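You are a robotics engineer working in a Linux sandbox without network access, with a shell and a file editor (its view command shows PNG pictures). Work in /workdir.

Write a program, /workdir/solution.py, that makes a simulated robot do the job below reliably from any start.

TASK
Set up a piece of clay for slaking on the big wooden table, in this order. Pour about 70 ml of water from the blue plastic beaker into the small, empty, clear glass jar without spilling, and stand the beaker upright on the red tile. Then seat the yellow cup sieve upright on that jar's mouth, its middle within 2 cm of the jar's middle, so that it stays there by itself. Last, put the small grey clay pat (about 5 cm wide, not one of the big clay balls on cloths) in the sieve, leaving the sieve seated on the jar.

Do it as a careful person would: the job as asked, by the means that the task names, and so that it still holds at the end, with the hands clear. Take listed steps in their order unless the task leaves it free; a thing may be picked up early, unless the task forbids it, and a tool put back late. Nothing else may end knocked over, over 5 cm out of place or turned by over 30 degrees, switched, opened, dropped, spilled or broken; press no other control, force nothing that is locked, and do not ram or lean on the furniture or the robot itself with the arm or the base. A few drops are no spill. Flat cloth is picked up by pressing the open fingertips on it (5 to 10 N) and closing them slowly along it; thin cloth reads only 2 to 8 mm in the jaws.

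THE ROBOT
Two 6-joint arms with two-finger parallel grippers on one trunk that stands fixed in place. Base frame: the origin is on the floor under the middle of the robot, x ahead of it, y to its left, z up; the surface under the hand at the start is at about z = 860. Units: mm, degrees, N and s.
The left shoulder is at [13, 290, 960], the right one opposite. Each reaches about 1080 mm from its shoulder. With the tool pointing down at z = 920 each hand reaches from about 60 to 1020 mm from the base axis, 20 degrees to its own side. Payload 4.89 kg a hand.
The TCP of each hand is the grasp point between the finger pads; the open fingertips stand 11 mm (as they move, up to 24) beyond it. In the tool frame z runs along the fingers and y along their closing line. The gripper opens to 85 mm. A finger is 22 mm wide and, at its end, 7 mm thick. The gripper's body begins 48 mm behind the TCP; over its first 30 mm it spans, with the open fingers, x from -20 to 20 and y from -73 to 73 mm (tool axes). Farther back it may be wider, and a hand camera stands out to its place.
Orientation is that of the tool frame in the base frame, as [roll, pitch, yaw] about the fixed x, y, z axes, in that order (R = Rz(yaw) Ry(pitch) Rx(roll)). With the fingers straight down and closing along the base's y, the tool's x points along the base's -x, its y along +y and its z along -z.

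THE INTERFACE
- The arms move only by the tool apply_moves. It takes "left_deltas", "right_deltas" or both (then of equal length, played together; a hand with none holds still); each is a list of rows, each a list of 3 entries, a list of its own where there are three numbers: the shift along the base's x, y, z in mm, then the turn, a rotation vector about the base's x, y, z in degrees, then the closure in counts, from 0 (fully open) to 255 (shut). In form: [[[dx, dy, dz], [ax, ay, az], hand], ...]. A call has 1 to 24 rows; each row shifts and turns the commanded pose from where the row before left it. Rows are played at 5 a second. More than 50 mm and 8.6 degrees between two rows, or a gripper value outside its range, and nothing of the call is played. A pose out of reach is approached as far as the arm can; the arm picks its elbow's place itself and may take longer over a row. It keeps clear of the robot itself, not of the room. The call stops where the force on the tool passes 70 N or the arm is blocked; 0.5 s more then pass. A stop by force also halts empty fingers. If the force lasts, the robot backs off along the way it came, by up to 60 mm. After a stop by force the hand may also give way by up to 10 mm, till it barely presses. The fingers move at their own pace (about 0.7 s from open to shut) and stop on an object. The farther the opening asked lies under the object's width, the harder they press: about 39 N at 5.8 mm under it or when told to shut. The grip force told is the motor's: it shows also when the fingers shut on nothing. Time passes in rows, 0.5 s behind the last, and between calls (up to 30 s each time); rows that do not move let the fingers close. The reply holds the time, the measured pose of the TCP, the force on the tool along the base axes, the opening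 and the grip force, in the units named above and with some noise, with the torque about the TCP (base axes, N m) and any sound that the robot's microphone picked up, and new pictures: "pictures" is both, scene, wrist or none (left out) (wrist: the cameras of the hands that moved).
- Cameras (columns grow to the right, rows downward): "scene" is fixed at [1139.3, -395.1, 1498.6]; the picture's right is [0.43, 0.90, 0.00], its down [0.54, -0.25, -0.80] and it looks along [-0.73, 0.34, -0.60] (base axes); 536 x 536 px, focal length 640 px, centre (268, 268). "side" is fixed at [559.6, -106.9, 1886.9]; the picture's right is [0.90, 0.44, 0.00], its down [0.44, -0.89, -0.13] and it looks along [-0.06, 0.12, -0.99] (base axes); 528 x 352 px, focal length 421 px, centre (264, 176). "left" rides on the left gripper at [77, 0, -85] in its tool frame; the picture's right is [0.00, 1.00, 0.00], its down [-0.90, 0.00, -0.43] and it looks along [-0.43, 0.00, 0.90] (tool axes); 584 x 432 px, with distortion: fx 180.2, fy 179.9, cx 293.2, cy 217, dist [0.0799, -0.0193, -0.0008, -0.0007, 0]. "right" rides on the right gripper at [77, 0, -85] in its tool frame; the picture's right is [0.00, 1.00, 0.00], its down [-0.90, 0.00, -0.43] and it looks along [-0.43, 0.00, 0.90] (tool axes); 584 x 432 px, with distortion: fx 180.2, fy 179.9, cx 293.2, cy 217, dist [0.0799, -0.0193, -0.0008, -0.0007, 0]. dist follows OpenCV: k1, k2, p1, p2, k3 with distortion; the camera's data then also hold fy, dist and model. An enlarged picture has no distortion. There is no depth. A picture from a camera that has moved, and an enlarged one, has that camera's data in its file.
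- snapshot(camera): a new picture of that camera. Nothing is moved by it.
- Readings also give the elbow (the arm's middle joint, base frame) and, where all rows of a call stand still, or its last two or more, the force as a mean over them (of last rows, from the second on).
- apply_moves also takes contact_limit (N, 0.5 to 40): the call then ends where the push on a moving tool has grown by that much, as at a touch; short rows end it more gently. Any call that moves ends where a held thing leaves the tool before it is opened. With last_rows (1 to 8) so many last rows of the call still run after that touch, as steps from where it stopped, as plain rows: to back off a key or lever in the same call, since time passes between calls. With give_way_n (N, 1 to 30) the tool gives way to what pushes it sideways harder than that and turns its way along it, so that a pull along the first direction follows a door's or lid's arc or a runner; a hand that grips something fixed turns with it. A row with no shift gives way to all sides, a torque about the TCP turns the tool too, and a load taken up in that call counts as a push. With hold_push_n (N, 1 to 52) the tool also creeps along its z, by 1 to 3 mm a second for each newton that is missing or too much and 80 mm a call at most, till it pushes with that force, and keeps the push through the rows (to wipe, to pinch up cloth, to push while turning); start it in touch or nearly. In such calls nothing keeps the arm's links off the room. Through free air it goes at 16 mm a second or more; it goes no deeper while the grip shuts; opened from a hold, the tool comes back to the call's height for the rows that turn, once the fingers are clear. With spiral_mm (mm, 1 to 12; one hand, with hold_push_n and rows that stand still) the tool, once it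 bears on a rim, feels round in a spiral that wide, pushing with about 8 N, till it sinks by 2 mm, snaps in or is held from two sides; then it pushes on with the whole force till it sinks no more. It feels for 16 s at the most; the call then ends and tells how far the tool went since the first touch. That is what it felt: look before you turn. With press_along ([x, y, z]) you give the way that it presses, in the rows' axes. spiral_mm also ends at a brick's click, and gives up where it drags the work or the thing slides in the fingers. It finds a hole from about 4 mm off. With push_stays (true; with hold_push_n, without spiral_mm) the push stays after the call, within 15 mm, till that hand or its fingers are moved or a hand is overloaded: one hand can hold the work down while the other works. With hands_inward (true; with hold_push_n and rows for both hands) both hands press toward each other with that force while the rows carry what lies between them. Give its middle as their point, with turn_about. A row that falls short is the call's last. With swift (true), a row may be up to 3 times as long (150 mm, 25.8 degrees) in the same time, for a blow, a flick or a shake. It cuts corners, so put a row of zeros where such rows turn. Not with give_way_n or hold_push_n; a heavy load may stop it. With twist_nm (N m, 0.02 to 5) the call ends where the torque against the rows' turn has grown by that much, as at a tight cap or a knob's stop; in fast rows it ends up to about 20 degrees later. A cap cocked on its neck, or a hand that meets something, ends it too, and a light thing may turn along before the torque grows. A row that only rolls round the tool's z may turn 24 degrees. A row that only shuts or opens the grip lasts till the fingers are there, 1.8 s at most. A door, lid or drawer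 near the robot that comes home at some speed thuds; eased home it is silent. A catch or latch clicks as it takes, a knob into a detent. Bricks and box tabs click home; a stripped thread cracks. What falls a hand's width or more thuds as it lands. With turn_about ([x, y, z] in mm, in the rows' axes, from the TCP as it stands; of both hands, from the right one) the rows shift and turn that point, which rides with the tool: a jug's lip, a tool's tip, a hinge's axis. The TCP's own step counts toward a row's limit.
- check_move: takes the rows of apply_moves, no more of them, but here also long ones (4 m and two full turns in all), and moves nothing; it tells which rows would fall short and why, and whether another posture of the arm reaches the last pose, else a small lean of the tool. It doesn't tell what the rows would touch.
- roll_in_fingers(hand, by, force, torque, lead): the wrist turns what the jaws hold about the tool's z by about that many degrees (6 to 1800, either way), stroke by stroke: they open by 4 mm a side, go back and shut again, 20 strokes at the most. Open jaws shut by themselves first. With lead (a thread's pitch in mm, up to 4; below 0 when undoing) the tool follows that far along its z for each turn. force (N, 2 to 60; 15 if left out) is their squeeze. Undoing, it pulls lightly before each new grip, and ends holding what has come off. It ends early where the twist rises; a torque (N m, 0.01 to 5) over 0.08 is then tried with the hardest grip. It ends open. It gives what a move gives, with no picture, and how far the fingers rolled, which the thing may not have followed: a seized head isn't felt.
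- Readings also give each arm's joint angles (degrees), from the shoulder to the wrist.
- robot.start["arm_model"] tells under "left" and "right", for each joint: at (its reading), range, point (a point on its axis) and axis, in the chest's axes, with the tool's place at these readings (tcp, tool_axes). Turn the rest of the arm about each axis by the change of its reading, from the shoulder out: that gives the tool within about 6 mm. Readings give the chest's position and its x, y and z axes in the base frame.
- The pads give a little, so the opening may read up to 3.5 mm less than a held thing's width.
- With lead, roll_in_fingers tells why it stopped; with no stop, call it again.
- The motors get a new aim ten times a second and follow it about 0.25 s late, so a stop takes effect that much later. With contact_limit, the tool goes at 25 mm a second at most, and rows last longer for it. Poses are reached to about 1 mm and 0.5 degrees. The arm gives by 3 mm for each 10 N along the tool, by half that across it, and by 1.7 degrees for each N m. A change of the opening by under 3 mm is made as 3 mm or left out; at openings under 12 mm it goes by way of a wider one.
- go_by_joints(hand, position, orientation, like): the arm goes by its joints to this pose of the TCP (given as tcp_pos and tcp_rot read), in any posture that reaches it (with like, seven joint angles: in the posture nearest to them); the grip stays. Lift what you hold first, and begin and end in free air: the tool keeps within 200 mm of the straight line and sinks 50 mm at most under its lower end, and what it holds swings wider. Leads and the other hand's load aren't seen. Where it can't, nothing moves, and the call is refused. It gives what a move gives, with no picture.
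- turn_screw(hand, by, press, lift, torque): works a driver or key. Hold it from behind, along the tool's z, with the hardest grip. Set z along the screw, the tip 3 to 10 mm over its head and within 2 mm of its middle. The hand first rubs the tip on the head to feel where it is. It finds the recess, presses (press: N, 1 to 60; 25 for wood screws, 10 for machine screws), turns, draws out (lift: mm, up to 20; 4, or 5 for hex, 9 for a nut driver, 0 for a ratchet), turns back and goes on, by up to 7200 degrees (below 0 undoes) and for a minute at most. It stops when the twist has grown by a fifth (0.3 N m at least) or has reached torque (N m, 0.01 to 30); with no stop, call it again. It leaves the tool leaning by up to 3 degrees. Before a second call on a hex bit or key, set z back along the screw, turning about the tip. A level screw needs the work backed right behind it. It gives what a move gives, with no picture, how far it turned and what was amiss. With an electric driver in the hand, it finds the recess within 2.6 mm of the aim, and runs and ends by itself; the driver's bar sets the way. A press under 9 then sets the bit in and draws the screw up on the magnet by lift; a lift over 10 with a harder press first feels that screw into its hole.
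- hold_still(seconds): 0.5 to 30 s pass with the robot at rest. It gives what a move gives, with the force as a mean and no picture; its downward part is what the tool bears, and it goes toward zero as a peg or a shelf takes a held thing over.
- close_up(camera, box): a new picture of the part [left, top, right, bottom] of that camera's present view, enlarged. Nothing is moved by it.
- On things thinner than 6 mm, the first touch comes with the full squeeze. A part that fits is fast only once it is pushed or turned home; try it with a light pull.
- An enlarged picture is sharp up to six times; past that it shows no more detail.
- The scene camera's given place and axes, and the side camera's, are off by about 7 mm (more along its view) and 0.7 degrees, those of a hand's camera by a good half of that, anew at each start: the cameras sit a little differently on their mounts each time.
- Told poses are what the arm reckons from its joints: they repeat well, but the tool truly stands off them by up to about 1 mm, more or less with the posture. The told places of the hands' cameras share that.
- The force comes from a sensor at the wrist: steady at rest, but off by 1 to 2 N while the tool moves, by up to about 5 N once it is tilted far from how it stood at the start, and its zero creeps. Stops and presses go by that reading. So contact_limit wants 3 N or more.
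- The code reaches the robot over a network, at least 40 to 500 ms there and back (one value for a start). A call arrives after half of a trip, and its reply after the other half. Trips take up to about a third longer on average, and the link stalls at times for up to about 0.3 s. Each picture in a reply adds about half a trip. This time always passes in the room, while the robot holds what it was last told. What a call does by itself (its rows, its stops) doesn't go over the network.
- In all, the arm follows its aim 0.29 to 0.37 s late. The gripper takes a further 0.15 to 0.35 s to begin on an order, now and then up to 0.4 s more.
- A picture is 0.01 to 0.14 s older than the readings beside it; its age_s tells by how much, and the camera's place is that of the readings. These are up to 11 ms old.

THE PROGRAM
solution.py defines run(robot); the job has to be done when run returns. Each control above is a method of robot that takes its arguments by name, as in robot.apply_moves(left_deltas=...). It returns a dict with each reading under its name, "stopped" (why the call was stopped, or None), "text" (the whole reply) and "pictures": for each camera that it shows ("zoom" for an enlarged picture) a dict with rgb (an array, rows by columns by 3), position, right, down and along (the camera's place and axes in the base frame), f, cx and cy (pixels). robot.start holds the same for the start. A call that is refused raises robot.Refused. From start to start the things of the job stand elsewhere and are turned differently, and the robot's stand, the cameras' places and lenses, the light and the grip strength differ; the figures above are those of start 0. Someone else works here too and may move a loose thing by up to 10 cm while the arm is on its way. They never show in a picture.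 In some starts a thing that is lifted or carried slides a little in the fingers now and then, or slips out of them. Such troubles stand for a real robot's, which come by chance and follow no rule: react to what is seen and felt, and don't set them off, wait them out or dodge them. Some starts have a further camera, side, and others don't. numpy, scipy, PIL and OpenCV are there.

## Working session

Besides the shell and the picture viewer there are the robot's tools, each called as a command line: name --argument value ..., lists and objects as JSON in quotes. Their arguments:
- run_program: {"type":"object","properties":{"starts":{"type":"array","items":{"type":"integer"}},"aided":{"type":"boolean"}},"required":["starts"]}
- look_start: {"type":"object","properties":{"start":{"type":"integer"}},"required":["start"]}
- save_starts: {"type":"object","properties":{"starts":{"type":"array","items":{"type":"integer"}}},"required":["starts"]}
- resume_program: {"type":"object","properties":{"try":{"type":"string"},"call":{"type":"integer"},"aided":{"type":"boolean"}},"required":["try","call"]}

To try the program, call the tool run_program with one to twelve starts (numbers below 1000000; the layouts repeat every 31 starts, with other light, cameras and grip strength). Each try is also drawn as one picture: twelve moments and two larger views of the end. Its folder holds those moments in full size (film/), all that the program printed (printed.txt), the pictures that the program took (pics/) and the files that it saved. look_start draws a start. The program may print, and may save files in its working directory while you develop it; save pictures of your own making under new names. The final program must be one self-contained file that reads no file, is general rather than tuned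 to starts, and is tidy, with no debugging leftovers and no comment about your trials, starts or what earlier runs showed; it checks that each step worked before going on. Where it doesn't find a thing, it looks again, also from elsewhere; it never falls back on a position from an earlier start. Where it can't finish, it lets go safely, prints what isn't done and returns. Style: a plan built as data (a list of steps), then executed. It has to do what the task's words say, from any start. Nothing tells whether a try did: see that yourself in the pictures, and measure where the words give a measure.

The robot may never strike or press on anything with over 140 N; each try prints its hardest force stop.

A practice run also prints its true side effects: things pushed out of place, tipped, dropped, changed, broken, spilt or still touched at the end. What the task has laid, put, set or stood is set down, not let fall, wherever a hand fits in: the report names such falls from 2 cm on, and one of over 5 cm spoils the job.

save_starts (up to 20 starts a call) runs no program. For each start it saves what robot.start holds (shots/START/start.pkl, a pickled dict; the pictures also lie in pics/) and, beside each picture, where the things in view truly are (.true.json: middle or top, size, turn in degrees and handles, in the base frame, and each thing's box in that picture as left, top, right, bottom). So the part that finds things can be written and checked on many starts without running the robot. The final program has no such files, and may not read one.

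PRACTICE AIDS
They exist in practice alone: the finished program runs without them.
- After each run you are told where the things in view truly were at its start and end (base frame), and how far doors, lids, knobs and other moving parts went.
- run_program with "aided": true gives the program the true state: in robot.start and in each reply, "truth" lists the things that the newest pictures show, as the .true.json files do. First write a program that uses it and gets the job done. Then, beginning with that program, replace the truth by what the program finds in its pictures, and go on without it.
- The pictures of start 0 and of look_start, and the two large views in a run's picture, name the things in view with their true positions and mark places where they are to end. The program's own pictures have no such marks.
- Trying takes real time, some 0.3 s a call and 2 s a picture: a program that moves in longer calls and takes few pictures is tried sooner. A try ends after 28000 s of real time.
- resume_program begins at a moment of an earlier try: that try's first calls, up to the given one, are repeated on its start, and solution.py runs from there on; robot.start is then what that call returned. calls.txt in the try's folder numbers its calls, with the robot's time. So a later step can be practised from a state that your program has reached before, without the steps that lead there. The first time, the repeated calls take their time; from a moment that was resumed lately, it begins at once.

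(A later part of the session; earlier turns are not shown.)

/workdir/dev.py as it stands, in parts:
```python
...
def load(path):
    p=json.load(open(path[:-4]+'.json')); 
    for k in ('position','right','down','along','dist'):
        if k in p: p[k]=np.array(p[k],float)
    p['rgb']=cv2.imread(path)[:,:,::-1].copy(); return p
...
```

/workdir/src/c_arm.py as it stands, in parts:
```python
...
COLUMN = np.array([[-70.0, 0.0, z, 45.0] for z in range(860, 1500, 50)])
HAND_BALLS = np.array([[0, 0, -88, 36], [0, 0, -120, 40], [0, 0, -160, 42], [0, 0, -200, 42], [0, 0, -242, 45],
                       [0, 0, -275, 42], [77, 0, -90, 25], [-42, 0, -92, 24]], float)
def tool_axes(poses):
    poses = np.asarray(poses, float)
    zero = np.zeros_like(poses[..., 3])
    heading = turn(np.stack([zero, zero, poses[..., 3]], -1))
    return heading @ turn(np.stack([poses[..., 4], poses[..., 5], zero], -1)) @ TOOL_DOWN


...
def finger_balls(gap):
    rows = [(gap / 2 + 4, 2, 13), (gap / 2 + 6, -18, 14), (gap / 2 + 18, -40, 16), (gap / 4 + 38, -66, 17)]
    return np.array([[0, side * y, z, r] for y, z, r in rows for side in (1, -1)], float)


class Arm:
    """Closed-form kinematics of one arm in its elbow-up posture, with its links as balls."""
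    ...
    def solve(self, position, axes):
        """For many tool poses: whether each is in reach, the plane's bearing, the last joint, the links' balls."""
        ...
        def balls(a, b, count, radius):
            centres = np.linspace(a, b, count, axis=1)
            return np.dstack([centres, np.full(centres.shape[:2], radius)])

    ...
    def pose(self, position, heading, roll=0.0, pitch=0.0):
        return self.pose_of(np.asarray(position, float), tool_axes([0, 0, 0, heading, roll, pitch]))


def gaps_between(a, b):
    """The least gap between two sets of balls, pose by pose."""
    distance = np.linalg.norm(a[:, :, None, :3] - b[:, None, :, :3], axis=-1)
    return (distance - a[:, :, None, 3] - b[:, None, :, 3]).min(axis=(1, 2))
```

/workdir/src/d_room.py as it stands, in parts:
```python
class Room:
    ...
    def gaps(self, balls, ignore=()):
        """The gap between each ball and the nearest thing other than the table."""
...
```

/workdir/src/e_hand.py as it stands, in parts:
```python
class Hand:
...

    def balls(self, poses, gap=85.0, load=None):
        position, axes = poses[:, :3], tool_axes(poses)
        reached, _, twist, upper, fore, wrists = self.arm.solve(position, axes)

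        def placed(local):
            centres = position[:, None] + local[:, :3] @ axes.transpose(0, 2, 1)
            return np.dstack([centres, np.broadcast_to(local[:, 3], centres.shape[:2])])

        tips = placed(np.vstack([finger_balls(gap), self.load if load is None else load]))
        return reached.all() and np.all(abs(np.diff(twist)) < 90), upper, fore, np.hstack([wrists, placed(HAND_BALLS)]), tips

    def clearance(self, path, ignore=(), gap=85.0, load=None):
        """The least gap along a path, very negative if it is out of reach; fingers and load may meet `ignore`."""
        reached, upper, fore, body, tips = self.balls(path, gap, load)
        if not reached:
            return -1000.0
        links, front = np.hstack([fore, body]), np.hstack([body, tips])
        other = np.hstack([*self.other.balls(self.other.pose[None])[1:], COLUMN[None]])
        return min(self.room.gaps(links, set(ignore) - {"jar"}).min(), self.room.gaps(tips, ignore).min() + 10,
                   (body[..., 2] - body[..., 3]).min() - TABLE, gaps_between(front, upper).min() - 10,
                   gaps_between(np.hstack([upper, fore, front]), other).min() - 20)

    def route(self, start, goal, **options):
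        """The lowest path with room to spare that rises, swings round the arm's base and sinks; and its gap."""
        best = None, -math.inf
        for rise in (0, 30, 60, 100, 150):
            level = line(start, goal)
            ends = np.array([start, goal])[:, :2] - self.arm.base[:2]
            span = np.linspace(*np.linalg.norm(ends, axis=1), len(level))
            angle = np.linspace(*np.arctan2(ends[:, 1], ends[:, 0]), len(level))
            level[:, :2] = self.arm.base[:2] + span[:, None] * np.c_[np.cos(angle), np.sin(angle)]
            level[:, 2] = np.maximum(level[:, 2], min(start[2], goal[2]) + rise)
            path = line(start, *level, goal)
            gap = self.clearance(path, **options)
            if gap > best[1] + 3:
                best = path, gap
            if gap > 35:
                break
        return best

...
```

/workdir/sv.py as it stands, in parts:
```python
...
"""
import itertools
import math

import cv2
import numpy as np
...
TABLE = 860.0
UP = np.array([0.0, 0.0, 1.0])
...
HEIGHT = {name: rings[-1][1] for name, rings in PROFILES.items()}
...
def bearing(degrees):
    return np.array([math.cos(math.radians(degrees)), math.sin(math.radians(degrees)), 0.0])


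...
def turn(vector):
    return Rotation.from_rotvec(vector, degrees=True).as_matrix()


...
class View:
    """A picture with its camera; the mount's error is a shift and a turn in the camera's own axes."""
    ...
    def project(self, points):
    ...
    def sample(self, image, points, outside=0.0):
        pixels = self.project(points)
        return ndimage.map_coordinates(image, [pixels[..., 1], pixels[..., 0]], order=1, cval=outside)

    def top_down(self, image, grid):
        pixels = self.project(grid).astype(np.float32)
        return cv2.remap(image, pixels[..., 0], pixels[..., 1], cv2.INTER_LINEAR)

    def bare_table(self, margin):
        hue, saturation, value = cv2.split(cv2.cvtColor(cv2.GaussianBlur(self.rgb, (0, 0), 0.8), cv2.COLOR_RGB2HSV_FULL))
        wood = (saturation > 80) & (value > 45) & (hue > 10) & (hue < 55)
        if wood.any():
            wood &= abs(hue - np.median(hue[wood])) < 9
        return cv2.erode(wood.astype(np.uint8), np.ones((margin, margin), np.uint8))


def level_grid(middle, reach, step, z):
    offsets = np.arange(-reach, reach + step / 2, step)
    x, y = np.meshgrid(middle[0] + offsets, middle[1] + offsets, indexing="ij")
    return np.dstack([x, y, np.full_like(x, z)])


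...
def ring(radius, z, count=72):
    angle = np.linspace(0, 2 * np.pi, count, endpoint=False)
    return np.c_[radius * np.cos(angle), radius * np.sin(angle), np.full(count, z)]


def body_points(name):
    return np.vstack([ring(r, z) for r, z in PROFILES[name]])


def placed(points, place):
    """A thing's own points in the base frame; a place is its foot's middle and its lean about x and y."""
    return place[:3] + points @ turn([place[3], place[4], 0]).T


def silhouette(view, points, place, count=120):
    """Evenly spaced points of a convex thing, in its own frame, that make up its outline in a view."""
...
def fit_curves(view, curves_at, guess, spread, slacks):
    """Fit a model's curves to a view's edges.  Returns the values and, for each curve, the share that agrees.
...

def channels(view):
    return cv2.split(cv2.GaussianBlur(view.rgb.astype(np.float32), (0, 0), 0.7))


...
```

View /workdir/v/a.png

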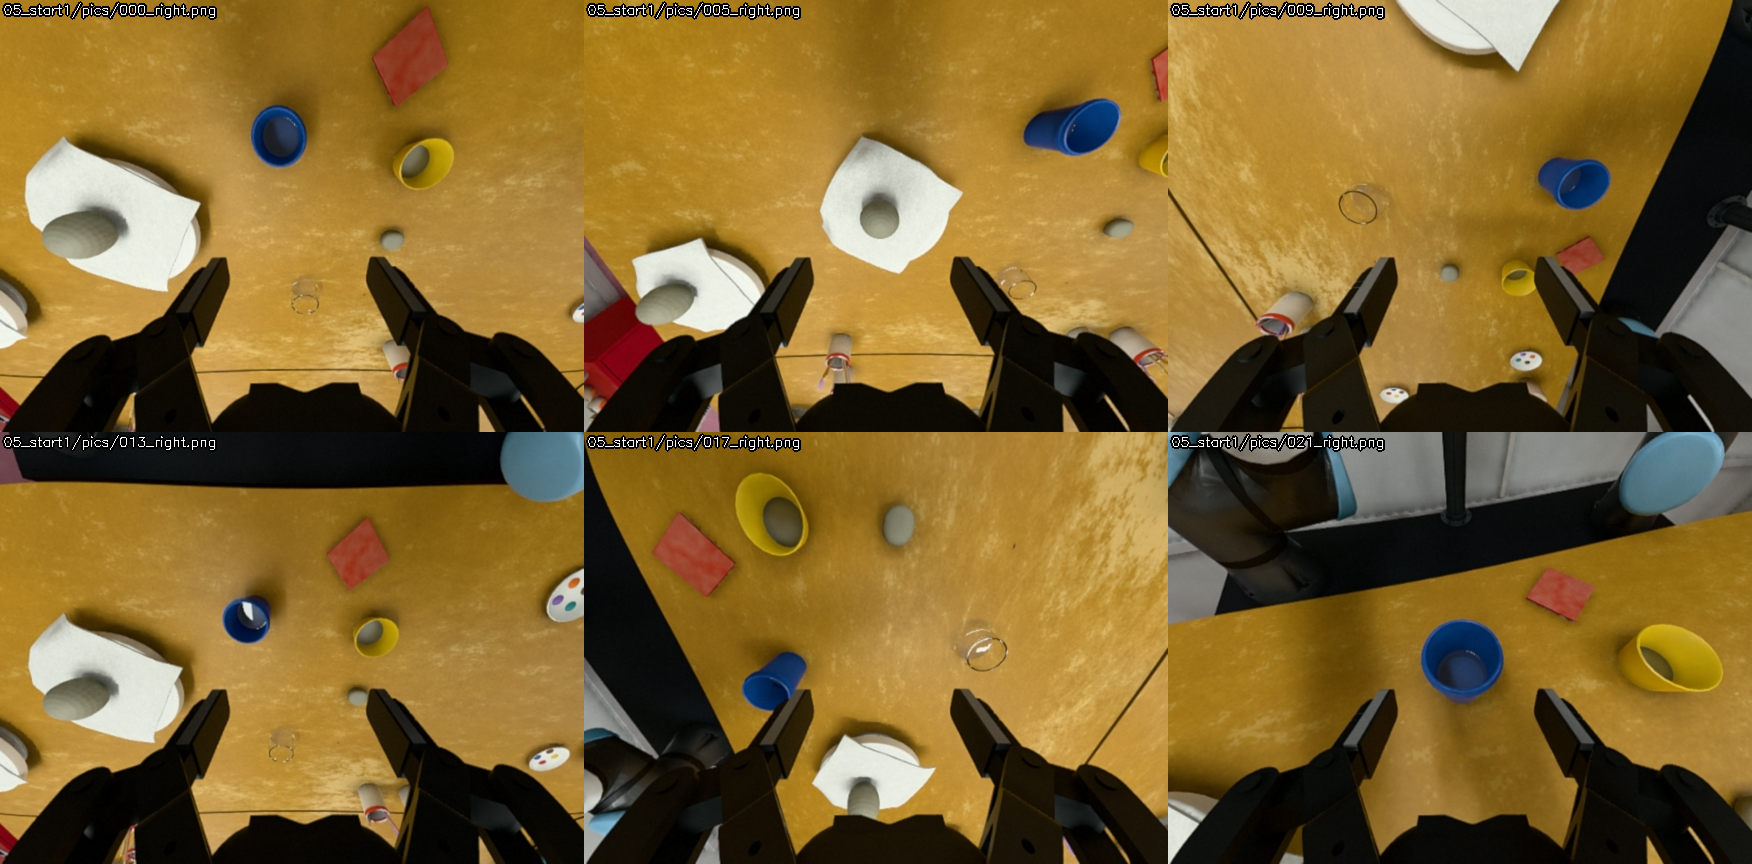

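```bash
cd /workdir && cat > src/b3_find.py <<'E'


def tints(view):
    """For each thing an image that is high on it (for the glass jar: dark on its rim)."""
    red, green, blue = channels(view)
    return {"beaker": (blue - red) / (blue + red + 30),
            "tile": (red + blue - 2 * green) / (red + green + blue + 30),
            "sieve": (green - blue) / (abs(red - blue) + 20),
            "pat": blue / (red + 8),
            "jar": np.log(red + 20)}


def ramp(image, low, high):
    return np.clip((image - low) / (high - low), 0, 1).astype(np.float32)


def likeness(view, name, z):
    """A grid of foot positions at a height, and how much the view looks like the thing standing on each."""
    step = 2.0
    grid = level_grid((560, 0), 480, step, z)
    offsets = np.arange(-90, 91, step)
    distance = np.hypot(*np.meshgrid(offsets, offsets))

    def mean(image, height, inner, outer):
        kernel = ((distance >= inner) & (distance <= outer)).astype(np.float32)
        return cv2.filter2D(view.top_down(image, grid + height * UP), -1, kernel / kernel.sum())

    tint = tints(view)
    wood = view.bare_table(3) > 0
    lit = ramp(tint["jar"], 3.8, 4.2)
    grey = ramp(tint["pat"], 0.5, 0.65) * ramp(tint["pat"], 1.3, 1.1) * lit * ramp(tint["tile"], 0.1, 0.05)
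    yellow = ramp(tint["sieve"] - np.median(tint["sieve"][wood]), 0.03, 0.08) * ramp(tint["pat"], 0.55, 0.4) * lit
    if name == "beaker":
        blue = ramp(tint["beaker"], 0.0, 0.3)
        score = (mean(blue, 92, 0, 42) + mean(blue, 0, 0, 35)) / 2 - mean(blue, 46, 65, 85)
    elif name == "tile":
        red = ramp(tint["tile"], 0.03, 0.1) * ramp(tint["beaker"], 0.0, -0.1)
        score = mean(red, 9, 0, 50) - mean(red, 9, 68, 85)
    elif name == "sieve":
        score = (mean(yellow, 46, 34, 45) + mean(yellow + grey, 46, 0, 45) + mean(yellow + grey, 0, 0, 35)) / 3
        score = np.minimum(score, 2 * mean(yellow, 46, 0, 45)) - mean(yellow + grey, 23, 60, 75)
    elif name == "pat":
        score = mean(grey, 14, 0, 25) - mean(grey + yellow, 14, 34, 46)
    else:
        level = tint["jar"].astype(np.float32)
        line = ramp(cv2.morphologyEx(level, cv2.MORPH_BLACKHAT, np.ones((7, 7))), 0.03, 0.25)
        score = mean(line, 57.5, 33.5, 36.5) - np.maximum(mean(line, 57.5, 41, 47), mean(line, 57.5, 23, 29))
        score *= ramp(mean(wood.astype(np.float32), 57.5, 0, 55), 0.1, 0.3)
    return grid, score


def candidates(view, name, z, least=0.25):
    """The likeliest foot positions of a thing in a view, best first."""
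    grid, score = likeness(view, name, z)
    score[grid[..., 0] < 150] = 0
    found = []
    while len(found) < 3 and score.max() > least:
        found.append((grid.reshape(-1, 3)[score.argmax()], score.max()))
        score[np.linalg.norm(grid - found[-1][0], axis=-1) < 40] = 0
    return found
E
cat src/a_head.py src/b_view.py src/b2_fit.py src/b3_find.py > sv.py
cat > t_coarse.py <<'E'
import sys,pickle,glob,json,time,numpy as np
from sv import *
NAMES={'beaker':'empty casting beaker','jar':'slip jar','tile':'glazed tile','sieve':'cup sieve','pat':'clay pat'}
res={k:[] for k in NAMES}
t0=time.time()
for s in range(40):
    th={}
    for f in glob.glob(f'shots/{s}/pics/*.true.json'):
        for t in json.load(open(f))['things']: th[t['name']]=t
    st=pickle.load(open(f'shots/{s}/start.pkl','rb'))
    for cam in ('left','right'):
        v=View(st['pictures'][cam],np.zeros(6))
        for k,n in NAMES.items():
            if n not in th: continue
            T=np.r_[th[n]['centre'][:2],860]
            c=candidates(v,k,860.,0.05)
            good=[(sc,np.linalg.norm(p-T)) for p,sc in c if np.linalg.norm(p-T)<25]
            bad=[(sc,p) for p,sc in c if np.linalg.norm(p-T)>=45]
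            res[k].append((s,cam,good[0] if good else (0,0),bad[0] if bad else (0,np.zeros(3)),v.project(T[None]+[0,0,20])[0]))
print(time.time()-t0)
for k,r in res.items():
    g=np.array([x[2][0] for x in r]); b=np.array([x[3][0] for x in r]); e=np.array([x[2][1] for x in r])
    print(k,'good pct',np.percentile(g,[10,25,50,90]).round(2),'bad pct',np.percentile(b,[50,90,100]).round(2),'err',np.percentile(e[g>0],[50,90,100]).round(1))
    print('   weak:',[(x[0],x[1][0],round(float(x[2][0]),2),tuple(int(u) for u in x[4])) for x in r if x[2][0]<0.4 and k!='jar'][:30])
    print('   false:',[(x[0],x[1][0],round(float(x[3][0]),2),tuple(int(u) for u in x[3][1][:2])) for x in r if x[3][0]>0.3][:30])
E
python3 t_coarse.py
```

```text
87.01921272277832
beaker good pct [0.45 0.66 0.73 0.83] bad pct [0.36 0.53 0.61] err [ 7.  17.5 23.4]
   weak: [(2, 'r', 0.0, (310, 208)), (11, 'r', 0.33, (327, 225)), (23, 'l', 0.0, (89, -51)), (30, 'r', 0.0, (290, -33)), (34, 'r', 0.32, (283, 209)), (39, 'l', 0.29, (11, 141))]
   false: [(0, 'l', 0.59, (608, -162)), (0, 'r', 0.52, (608, -80)), (2, 'r', 0.4, (616, -70)), (4, 'r', 0.48, (614, -50)), (5, 'l', 0.4, (642, -168)), (5, 'r', 0.5, (710, -226)), (6, 'l', 0.53, (616, -36)), (6, 'r', 0.49, (630, 38)), (7, 'l', 0.5, (624, -162)), (7, 'r', 0.38, (646, -78)), (9, 'r', 0.38, (600, -80)), (11, 'r', 0.47, (666, -184)), (15, 'l', 0.53, (710, -84)), (15, 'r', 0.41, (728, -12)), (17, 'l', 0.49, (576, -246)), (18, 'r', 0.43, (574, -96)), (19, 'l', 0.5, (648, -188)), (19, 'r', 0.48, (668, -102)), (20, 'l', 0.54, (478, -118)), (21, 'r', 0.5, (592, -10)), (24, 'l', 0.53, (530, -170)), (25, 'r', 0.49, (702, -178)), (26, 'l', 0.35, (438, -282)), (26, 'r', 0.48, (474, -220)), (27, 'l', 0.46, (712, -190)), (27, 'r', 0.56, (738, -122)), (28, 'r', 0.54, (440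, 134)), (29, 'l', 0.49, (708, -268)), (29, 'r', 0.49, (722, -236)), (31, 'l', 0.58, (594, -168))]
jar good pct [0.   0.19 0.29 0.52] bad pct [0.24 0.29 0.43] err [ 6.6 13.4 15.8]
   weak: []
   false: [(10, 'r', 0.43, (364, -174)), (11, 'l', 0.33, (830, 480)), (14, 'l', 0.32, (442, 126)), (18, 'l', 0.3, (708, 480)), (23, 'l', 0.3, (850, 480))]
tile good pct [0.12 0.48 0.9  0.93] bad pct [0.   0.33 0.39] err [ 6.3 20.9 24.7]
   weak: [(3, 'r', 0.0, (452, -57)), (4, 'r', 0.31, (571, -10)), (5, 'l', 0.26, (161, -8)), (7, 'r', 0.0, (439, -28)), (11, 'l', 0.0, (41, -47)), (15, 'l', 0.0, (-7, 1)), (17, 'l', 0.23, (-6, 0)), (17, 'r', 0.06, (314, -53)), (20, 'l', 0.31, (187, -22)), (20, 'r', 0.0, (-10000, -10000)), (21, 'l', 0.0, (15, -11)), (21, 'r', 0.37, (313, -15)), (26, 'l', 0.36, (139, -27)), (27, 'l', 0.22, (20, -22)), (28, 'l', 0.0, (-10000, -10000)), (29, 'r', 0.12, (449, -32))]
   false: [(3, 'l', 0.33, (288, 52)), (5, 'r', 0.33, (258, 32)), (8, 'l', 0.33, (344, 234)), (11, 'r', 0.37, (284, -128)), (13, 'l', 0.33, (316, 172)), (13, 'r', 0.32, (350, 114)), (14, 'l', 0.33, (358, 214)), (15, 'r', 0.33, (334, -144)), (19, 'r', 0.33, (514, -68)), (22, 'r', 0.31, (526, -60)), (23, 'r', 0.34, (540, -40)), (26, 'l', 0.32, (320, 20)), (28, 'r', 0.37, (364, -112)), (29, 'l', 0.34, (312, 38)), (32, 'l', 0.39, (312, 56)), (34, 'l', 0.32, (268, -4)), (38, 'r', 0.32, (284, -44)), (39, 'r', 0.34, (312, 146))]
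sieve good pct [0.58 0.64 0.78 0.94] bad pct [0.   0.37 0.38] err [ 6.  12.7 23.4]
   weak: [(20, 'r', 0.12, (560, 80)), (28, 'r', 0.21, (509, 118))]
   false: [(1, 'r', 0.35, (450, 200)), (2, 'r', 0.34, (450, 152)), (3, 'r', 0.37, (448, 198)), (4, 'r', 0.37, (436, 158)), (7, 'r', 0.37, (450, 254)), (10, 'r', 0.37, (896, 74)), (11, 'r', 0.37, (456, 162)), (15, 'r', 0.37, (454, 256)), (17, 'r', 0.38, (446, 198)), (19, 'r', 0.36, (456, 146)), (21, 'r', 0.36, (434, 152)), (24, 'r', 0.36, (444, 146)), (27, 'r', 0.36, (454, 256)), (28, 'r', 0.32, (428, 254)), (29, 'r', 0.33, (442, 150)), (30, 'r', 0.38, (444, 258)), (32, 'r', 0.38, (446, 198)), (33, 'r', 0.37, (448, 148)), (36, 'r', 0.32, (1040, -340)), (39, 'l', 0.31, (426, 150))]
pat good pct [0.41 0.91 0.95 0.98] bad pct [0.55 0.68 0.87] err [ 7.3 13.9 19.4]
   weak: [(11, 'l', 0.0, (225, 287)), (11, 'r', 0.0, (385, 295)), (13, 'l', 0.0, (221, 278)), (22, 'r', 0.0, (367, 259)), (26, 'l', 0.0, (211, 267)), (26, 'r', 0.0, (353, 273)), (34, 'r', 0.0, (359, 267)), (39, 'l', 0.0, (84, 97))]
   false: [(0, 'l', 0.61, (348, 480)), (0, 'r', 0.52, (540, -366)), (1, 'l', 0.65, (580, -344)), (1, 'r', 0.56, (790, -480)), (2, 'l', 0.56, (620, -394)), (2, 'r', 0.49, (382, 480)), (3, 'l', 0.46, (522, -376)), (3, 'r', 0.51, (538, -328)), (4, 'l', 0.64, (598, -406)), (4, 'r', 0.52, (524, -370)), (5, 'l', 0.63, (352, 480)), (5, 'r', 0.5, (540, -384)), (6, 'l', 0.68, (344, 480)), (6, 'r', 0.47, (720, -480)), (7, 'l', 0.71, (764, -446)), (7, 'r', 0.53, (534, -270)), (8, 'l', 0.52, (448, 212)), (8, 'r', 0.51, (540, -272)), (9, 'l', 0.51, (750, -430)), (9, 'r', 0.52, (542, -270)), (10, 'l', 0.55, (496, -358)), (10, 'r', 0.63, (1040, 430)), (11, 'l', 0.67, (574, -388)), (11, 'r', 0.53, (546, -360)), (12, 'l', 0.61, (348, 480)), (12, 'r', 0.52, (536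, -370)), (13, 'l', 0.66, (352, 480)), (13, 'r', 0.51, (548, -378)), (14, 'l', 0.63, (352, 480)), (14, 'r', 0.53, (696, -480))]
```

```bash
cd /workdir && python3 - <<'E'
import re
p='src/a_head.py'; s=open(p).read()
s=s.replace("import itertools\nimport math\n","import itertools\nimport math\nfrom collections import namedtuple\n")
open(p,'w').write(s)

p='src/b2_fit.py'; s=open(p).read()
i=s.index("def channels(view):")
s=s[:i].rstrip()+"\n"
open(p,'w').write(s)
E
cat > src/b3_find.py <<'E'


def tints(view):
    """For each thing an image that is high on it; the glass jar shows only as its rim's dark line."""
    red, green, blue = cv2.split(cv2.GaussianBlur(view.rgb.astype(np.float32), (0, 0), 0.7))
    return {"beaker": (blue - red) / (blue + red + 30),
            "water": red / (blue + 8),
            "tile": (red + blue - 2 * green) / (red + green + blue + 30),
            "sieve": (green - blue) / (abs(red - blue) + 20),
            "pat": blue / (red + 8),
            "jar": np.log(red + 20)}


def ramp(image, low, high):
    return np.clip((image - low) / (high - low), 0, 1).astype(np.float32)


def redness(tint):
    return ramp(tint["tile"], 0.03, 0.1) * ramp(tint["beaker"], 0.0, -0.1)


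def likeness(view, name, grid):
    """How much a view looks like the thing standing on each spot of a level grid."""
    offsets = np.arange(-90, 91, grid[1, 0, 0] - grid[0, 0, 0])
    distance = np.hypot(*np.meshgrid(offsets, offsets))

    def mean(image, height, inner, outer):
        kernel = ((distance >= inner) & (distance <= outer)).astype(np.float32)
        return cv2.filter2D(view.top_down(image, grid + height * UP), -1, kernel / kernel.sum())

    tint = tints(view)
    wood = view.bare_table(1).astype(np.float32)
    lit = ramp(tint["jar"], 3.8, 4.2)
    grey = ramp(tint["pat"], 0.5, 0.65) * ramp(tint["pat"], 1.3, 1.1) * ramp(tint["tile"], 0.1, 0.05) * lit
    yellow = ramp(tint["sieve"] - np.median(tint["sieve"][wood > 0]), 0.03, 0.08) * ramp(tint["pat"], 0.55, 0.4) * lit
    if name == "beaker":
        blue = ramp(tint["beaker"], 0.0, 0.3)
        return (mean(blue, 92, 0, 42) + mean(blue, 0, 0, 35)) / 2 - mean(blue, 46, 65, 85)
    if name == "tile":
        return mean(redness(tint), 9, 0, 50) - mean(redness(tint), 9, 68, 85)
    if name == "sieve":
        cover = (mean(yellow, 46, 34, 45) + mean(yellow + grey, 46, 0, 45) + mean(yellow + grey, 0, 0, 35)) / 3
        return np.minimum(cover, 2 * mean(yellow, 46, 0, 45)) - mean(yellow + grey, 23, 60, 75)
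    if name == "pat":
        return mean(grey, 14, 0, 25) - 2 * mean(grey + yellow, 14, 34, 46)
    dark = ramp(cv2.morphologyEx(tint["jar"], cv2.MORPH_BLACKHAT, np.ones((7, 7))), 0.03, 0.25)
    contrast = mean(dark, 57.5, 33.5, 36.5) - np.maximum(mean(dark, 57.5, 41, 47), mean(dark, 57.5, 23, 29))
    return contrast * ramp(mean(wood, 57.5, 0, 55), 0.2, 0.5)


def candidates(views, name, middle, reach):
    """The likeliest places of a thing around a spot and at its height, best first."""
    grid = level_grid(middle, reach + 90, 2.0, middle[2])
    score = sum(np.maximum(likeness(view, name, grid), 0) ** 2 for view in views)
    score[(np.linalg.norm(grid - middle, axis=-1) > reach) | (grid[..., 0] < 150)] = 0
    found = []
    while len(found) < 3 and score.max() > 0.03:
        found.append(grid.reshape(-1, 3)[score.argmax()])
        score[np.linalg.norm(grid - found[-1], axis=-1) < 70] = 0
    return [np.r_[foot, 0, 0] for foot in found]


STANDING = np.array([10, 10, 0.03, 0.03, 0.03])
LOOSE = np.array([10, 10, 10, 10, 10])
EDGE_STRENGTH = {"beaker": 0.15, "sieve": 0.03, "pat": 0.1, "jar": 0.15}


def outline(view, name, tint, place):
    """The curve by which a round thing is measured, as fit_curves takes it."""
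    points = ring(34.9, 57.5, 120) if name == "jar" else silhouette(view, body_points(name), place)
    return lambda values: placed(points, values), tint[name], EDGE_STRENGTH[name], 2.0 if name == "jar" else None


def measure(view, name, guess, spread):
    """A thing's exact place near a guess, and the share of its outline that the view bears out."""
    tint = tints(view)
    if name == "tile":
        grid = level_grid(guess, 90, 1.0, guess[2] + HEIGHT[name])
        red = ndimage.binary_opening(view.top_down(redness(tint), grid) > 0.5, iterations=2)
        if red.sum() < 1500:
            return guess, 0.0
        middle, sides, _ = cv2.minAreaRect(grid[red][:, :2].astype(np.float32))
        return np.r_[middle, guess[2:]], float(84 < min(sides) and max(sides) < 102)
    place, (share,) = fit_curves(view, lambda values: [outline(view, name, tint, values)], guess, spread, (12, 7, 4, 2))
    return place, share


# ---------------------------------------------------------------------------------------------- water

BEAKER_FLOOR = 3.0
LIP_RADIUS = 38.5


def inner_radius(z):
    """The beaker's inner radius at a height over its foot."""
    return 31.75 + 0.05 * z


def water_line(place, level):
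    """Where a level water surface meets the wall of the nearly upright beaker."""
    rim = ring(1.0, 0.0, 90)
    up = turn([place[3], place[4], 0])[2]
    z = level - inner_radius(level) * (rim @ up) / up[2]
    return placed(rim * inner_radius(z)[:, None] + z[:, None] * UP, place)


def volume_at(level):
    a, b = inner_radius(BEAKER_FLOOR), inner_radius(level)
    return math.pi * (level - BEAKER_FLOOR) * (a * a + a * b + b * b) / 3000


def volume_kept(tilt, head):
    """What the tilted beaker holds while its water stands `head` over the lip."""
    z = np.linspace(BEAKER_FLOOR, HEIGHT["beaker"], 200)
    r = inner_radius(z)
    tilt = math.radians(tilt)
    edge = np.clip((r[-1] - (head + (z[-1] - z) * math.cos(tilt)) / math.sin(tilt)) / r, -1, 1)
    return np.mean(r * r * (np.arccos(edge) - edge * np.sqrt(1 - edge * edge))) * np.ptp(z) / 1000


def tilt_for(volume, head):
    tilts = np.arange(5.0, 100.0, 0.5)
    return np.interp(-volume, [-volume_kept(tilt, head) for tilt in tilts], tilts)


def gauge(view, place):
    """The water in the nearly upright beaker, and the share of its water line that the view bears out."""
    tint = tints(view)
    levels = np.arange(BEAKER_FLOOR, 85.0)
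    wet = np.array([np.mean(np.minimum(view.sample(tint["water"], water_line(place, level)), 0.3)) for level in levels])
    level = levels[np.argmax(wet < (wet.max() + wet.min()) / 2)]

    def curves(values):
        return [outline(view, "beaker", tint, values), (lambda v: water_line(v, v[5]), tint["water"], 0.08, None)]

    values, shares = fit_curves(view, curves, np.r_[place, level], np.r_[LOOSE, 20], (7, 4, 2, 1))
    return volume_at(values[5]), shares[1]
E
python3 - <<'E'
p='/workdir/src/e_hand.py'; s=open(p).read()
a=s.index("    def balls(self"); b=s.index("    def route(")
s=s[:a]+'''    def balls(self, poses, gap=85.0, load=None):
        """Whether a path is in reach, and balls that cover the upper arm, the lower arm, the gripper and the fingers."""
        position, axes = poses[:, :3], tool_axes(poses)
        reached, _, twist, upper, fore, wrists = self.arm.solve(position, axes)

        def carried(local):
            centres = position[:, None] + local[:, :3] @ axes.transpose(0, 2, 1)
            return np.dstack([centres, np.broadcast_to(local[:, 3], centres.shape[:2])])

        tips = carried(np.vstack([finger_balls(gap), self.load if load is None else load]))
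        return reached.all() and np.all(abs(np.diff(twist)) < 90), upper, fore, wrists, carried(HAND_BALLS), tips

    def clearance(self, path, near=(), gap=85.0, load=None):
        """The least gap along a path, very negative if it is out of reach; the gripper may come close to `near`."""
        reached, upper, fore, wrists, gripper, tips = self.balls(path, gap, load)
        if not reached:
            return -1000.0
        body, front = np.hstack([wrists, gripper]), np.hstack([wrists, gripper, tips])
        other = np.hstack([*self.other.balls(self.other.pose[None])[1:], COLUMN[None]])
        return min(self.room.gaps(np.hstack([fore, wrists])).min(), self.room.gaps(gripper, near).min(),
                   self.room.gaps(tips, near).min() + 10, (body[..., 2] - body[..., 3]).min() - TABLE,
                   gaps_between(front, upper).min() - 10, gaps_between(np.hstack([upper, fore, front]), other).min() - 20)

'''+s[b:]
open(p,'w').write(s)
E
cat src/a_head.py src/b_view.py src/b2_fit.py src/b3_find.py src/c_arm.py src/d_room.py src/e_hand.py > sv.py
cat > t_reach.py <<'E'
from sv import *
import pickle
st=pickle.load(open('shots/1/start.pkl','rb'))
arm=Arm(st,'right')
def pour_pose(jar,az,psi,th):
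    R0=tool_axes([0,0,0,az,0,-50]); d=bearing(az+psi)
    foot_t=R0.T@(8*bearing(az)-64*UP)
    lip_t=foot_t+R0.T@(100*UP+38.5*d)
    t=math.radians(th)
    h=max(0,min(100*math.cos(t)+5*math.sin(t), (40.5)/math.tan(max(t-.05,.01))))+7
    L=jar+(58+h)*UP+4*d
    R=turn(np.cross(UP,d)*th)@R0
    return L-R@lip_t,R
def ok(P):
    r,pl,tw,*_=arm.solve(np.array([p for p,_ in P]),np.array([R for _,R in P])); return r.all() and np.all(abs(np.diff(tw))<90)
for x in (706,806,856,906):
  for y in (-265,-115,-15,85):
    jar=np.array([x,y,860.])
    print(x,y,{psi:[az for az in range(0,360,10) if ok([pour_pose(jar,az,psi,t) for t in range(0,90,8)])] for psi in (0,)},{psi:sum(ok([pour_pose(jar,az,psi,t) for t in range(0,90,8)]) for az in range(0,360,10)) for psi in (20,-20,40,-40,60,-60)})
print('pat')
for x,y in ((843,-28),(785,173),(885,173),(785,273),(856,244),(943,-28),(906,-15),(713,274),(580,309)):
    for z in (889,950):
        out={}
        for pitch in (0,15,25):
            n=0
            for az in range(0,360,15):
              for sg in (1,-1):
                R=tool_axes([0,0,0,az,0,sg*pitch]); p=np.array([x,y,z])
                n+=ok([(p-k*R[:,2],R) for k in (0,50,110)])
            out[pitch]=n
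        print(x,y,z,out)
E
python3 t_reach.py
```

```text
706 -265 {0: [20, 30, 40, 50, 60, 70, 80, 90, 100, 110, 120, 130, 140, 150, 240, 250, 260, 270, 280, 290, 300, 310, 320, 330, 340]} {20: np.int64(25), -20: np.int64(25), 40: np.int64(25), -40: np.int64(26), 60: np.int64(20), -60: np.int64(20)}
706 -115 {0: [40, 50, 60, 70, 80, 90, 100, 110, 120, 130, 140, 270, 280, 290, 300, 310, 320, 330, 340, 350]} {20: np.int64(22), -20: np.int64(21), 40: np.int64(15), -40: np.int64(15), 60: np.int64(15), -60: np.int64(15)}
706 -15 {0: [70, 80, 90, 100, 110, 120, 130, 140, 280, 290, 300, 310, 320, 330, 340, 350]} {20: np.int64(12), -20: np.int64(10), 40: np.int64(10), -40: np.int64(11), 60: np.int64(12), -60: np.int64(12)}
706 85 {0: [100, 110, 120, 130, 300, 310, 320, 330]} {20: np.int64(8), -20: np.int64(7), 40: np.int64(10), -40: np.int64(7), 60: np.int64(9), -60: np.int64(8)}
806 -265 {0: [50, 60, 70, 80, 90, 100, 110, 120, 260, 270, 280, 290, 300, 310, 320, 330]} {20: np.int64(12), -20: np.int64(11), 40: np.int64(10), -40: np.int64(11), 60: np.int64(11), -60: np.int64(12)}
806 -115 {0: [80, 90, 100, 110, 120, 280, 290, 300, 310, 320]} {20: np.int64(8), -20: np.int64(7), 40: np.int64(9), -40: np.int64(9), 60: np.int64(10), -60: np.int64(10)}
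806 -15 {0: [110, 300, 310]} {20: np.int64(6), -20: np.int64(6), 40: np.int64(8), -40: np.int64(7), 60: np.int64(8), -60: np.int64(8)}
806 85 {0: []} {20: np.int64(4), -20: np.int64(3), 40: np.int64(6), -40: np.int64(6), 60: np.int64(7), -60: np.int64(6)}
856 -265 {0: [70, 80, 90, 100, 270, 280, 290, 300]} {20: np.int64(8), -20: np.int64(7), 40: np.int64(9), -40: np.int64(9), 60: np.int64(9), -60: np.int64(10)}
856 -115 {0: [100, 110, 290, 300]} {20: np.int64(6), -20: np.int64(5), 40: np.int64(8), -40: np.int64(7), 60: np.int64(8), -60: np.int64(8)}
856 -15 {0: []} {20: np.int64(4), -20: np.int64(4), 40: np.int64(7), -40: np.int64(6), 60: np.int64(8), -60: np.int64(6)}
856 85 {0: []} {20: np.int64(1), -20: np.int64(0), 40: np.int64(4), -40: np.int64(4), 60: np.int64(6), -60: np.int64(5)}
906 -265 {0: [90, 280]} {20: np.int64(5), -20: np.int64(5), 40: np.int64(8), -40: np.int64(7), 60: np.int64(8), -60: np.int64(8)}
906 -115 {0: []} {20: np.int64(3), -20: np.int64(4), 40: np.int64(7), -40: np.int64(5), 60: np.int64(7), -60: np.int64(6)}
906 -15 {0: []} {20: np.int64(1), -20: np.int64(1), 40: np.int64(5), -40: np.int64(5), 60: np.int64(7), -60: np.int64(5)}
906 85 {0: []} {20: np.int64(0), -20: np.int64(0), 40: np.int64(2), -40: np.int64(2), 60: np.int64(5), -60: np.int64(4)}
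pat
843 -28 889 {0: np.int64(0), 15: np.int64(23), 25: np.int64(23)}
843 -28 950 {0: np.int64(0), 15: np.int64(19), 25: np.int64(21)}
785 173 889 {0: np.int64(0), 15: np.int64(11), 25: np.int64(15)}
785 173 950 {0: np.int64(0), 15: np.int64(7), 25: np.int64(15)}
885 173 889 {0: np.int64(0), 15: np.int64(0), 25: np.int64(0)}
885 173 950 {0: np.int64(0), 15: np.int64(0), 25: np.int64(0)}
785 273 889 {0: np.int64(0), 15: np.int64(0), 25: np.int64(4)}
785 273 950 {0: np.int64(0), 15: np.int64(0), 25: np.int64(0)}
856 244 889 {0: np.int64(0), 15: np.int64(0), 25: np.int64(0)}
856 244 950 {0: np.int64(0), 15: np.int64(0), 25: np.int64(0)}
943 -28 889 {0: np.int64(0), 15: np.int64(3), 25: np.int64(13)}
943 -28 950 {0: np.int64(0), 15: np.int64(0), 25: np.int64(11)}
906 -15 889 {0: np.int64(0), 15: np.int64(11), 25: np.int64(17)}
906 -15 950 {0: np.int64(0), 15: np.int64(7), 25: np.int64(15)}
713 274 889 {0: np.int64(0), 15: np.int64(8), 25: np.int64(14)}
713 274 950 {0: np.int64(0), 15: np.int64(0), 25: np.int64(12)}
580 309 889 {0: np.int64(0), 15: np.int64(19), 25: np.int64(19)}
580 309 950 {0: np.int64(0), 15: np.int64(15), 25: np.int64(19)}
```

```bash
cd /workdir && python3 - <<'E'
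from sv import *
import pickle
st=pickle.load(open('shots/1/start.pkl','rb'))
arm=Arm(st,'right'); print(vars(arm)); print(st['arm_model']['right']['range'])
for z in (889,920,950,1000,1050,1100,1150):
    out=[]
    for pitch in (0,15,25,40):
        best=0
        for x in range(700,1200,5):
            R=tool_axes([0,0,0,180,0,pitch])
            if arm.solve(np.array([[x+13,-290.,z]]),R[None])[0][0]: best=x
        out.append(best)
    print(z,out)
E
```

```text
{'name': 'right', 'side': np.float64(1.0), 'base': array([  60.1, -420.1,  960. ]), 'ranges': array([[ -91.,  108.],
       [  12.,  156.],
       [ -60.,  267.],
       [-169.,  169.]]), 'upper': np.float64(424.981852645352), 'fore': np.float64(391.94123283982253), 'offset': np.float64(133.97222000000002), 'link': np.float64(99.94649), 'tool': np.float64(242.14003781134446)}
[[-170.0, 170.0], [-95.0, 112.0], [0.0, 0.0], [2.0, 164.0], [-66.0, 273.0], [-170.0, 170.0], [-175.0, 175.0]]
889 [940, 1005, 1045, 1090]
920 [930, 1000, 1040, 1085]
950 [925, 990, 1035, 1080]
1000 [905, 980, 1020, 1075]
1050 [885, 960, 1005, 1060]
1100 [860, 940, 985, 1045]
1150 [835, 915, 965, 1030]
```

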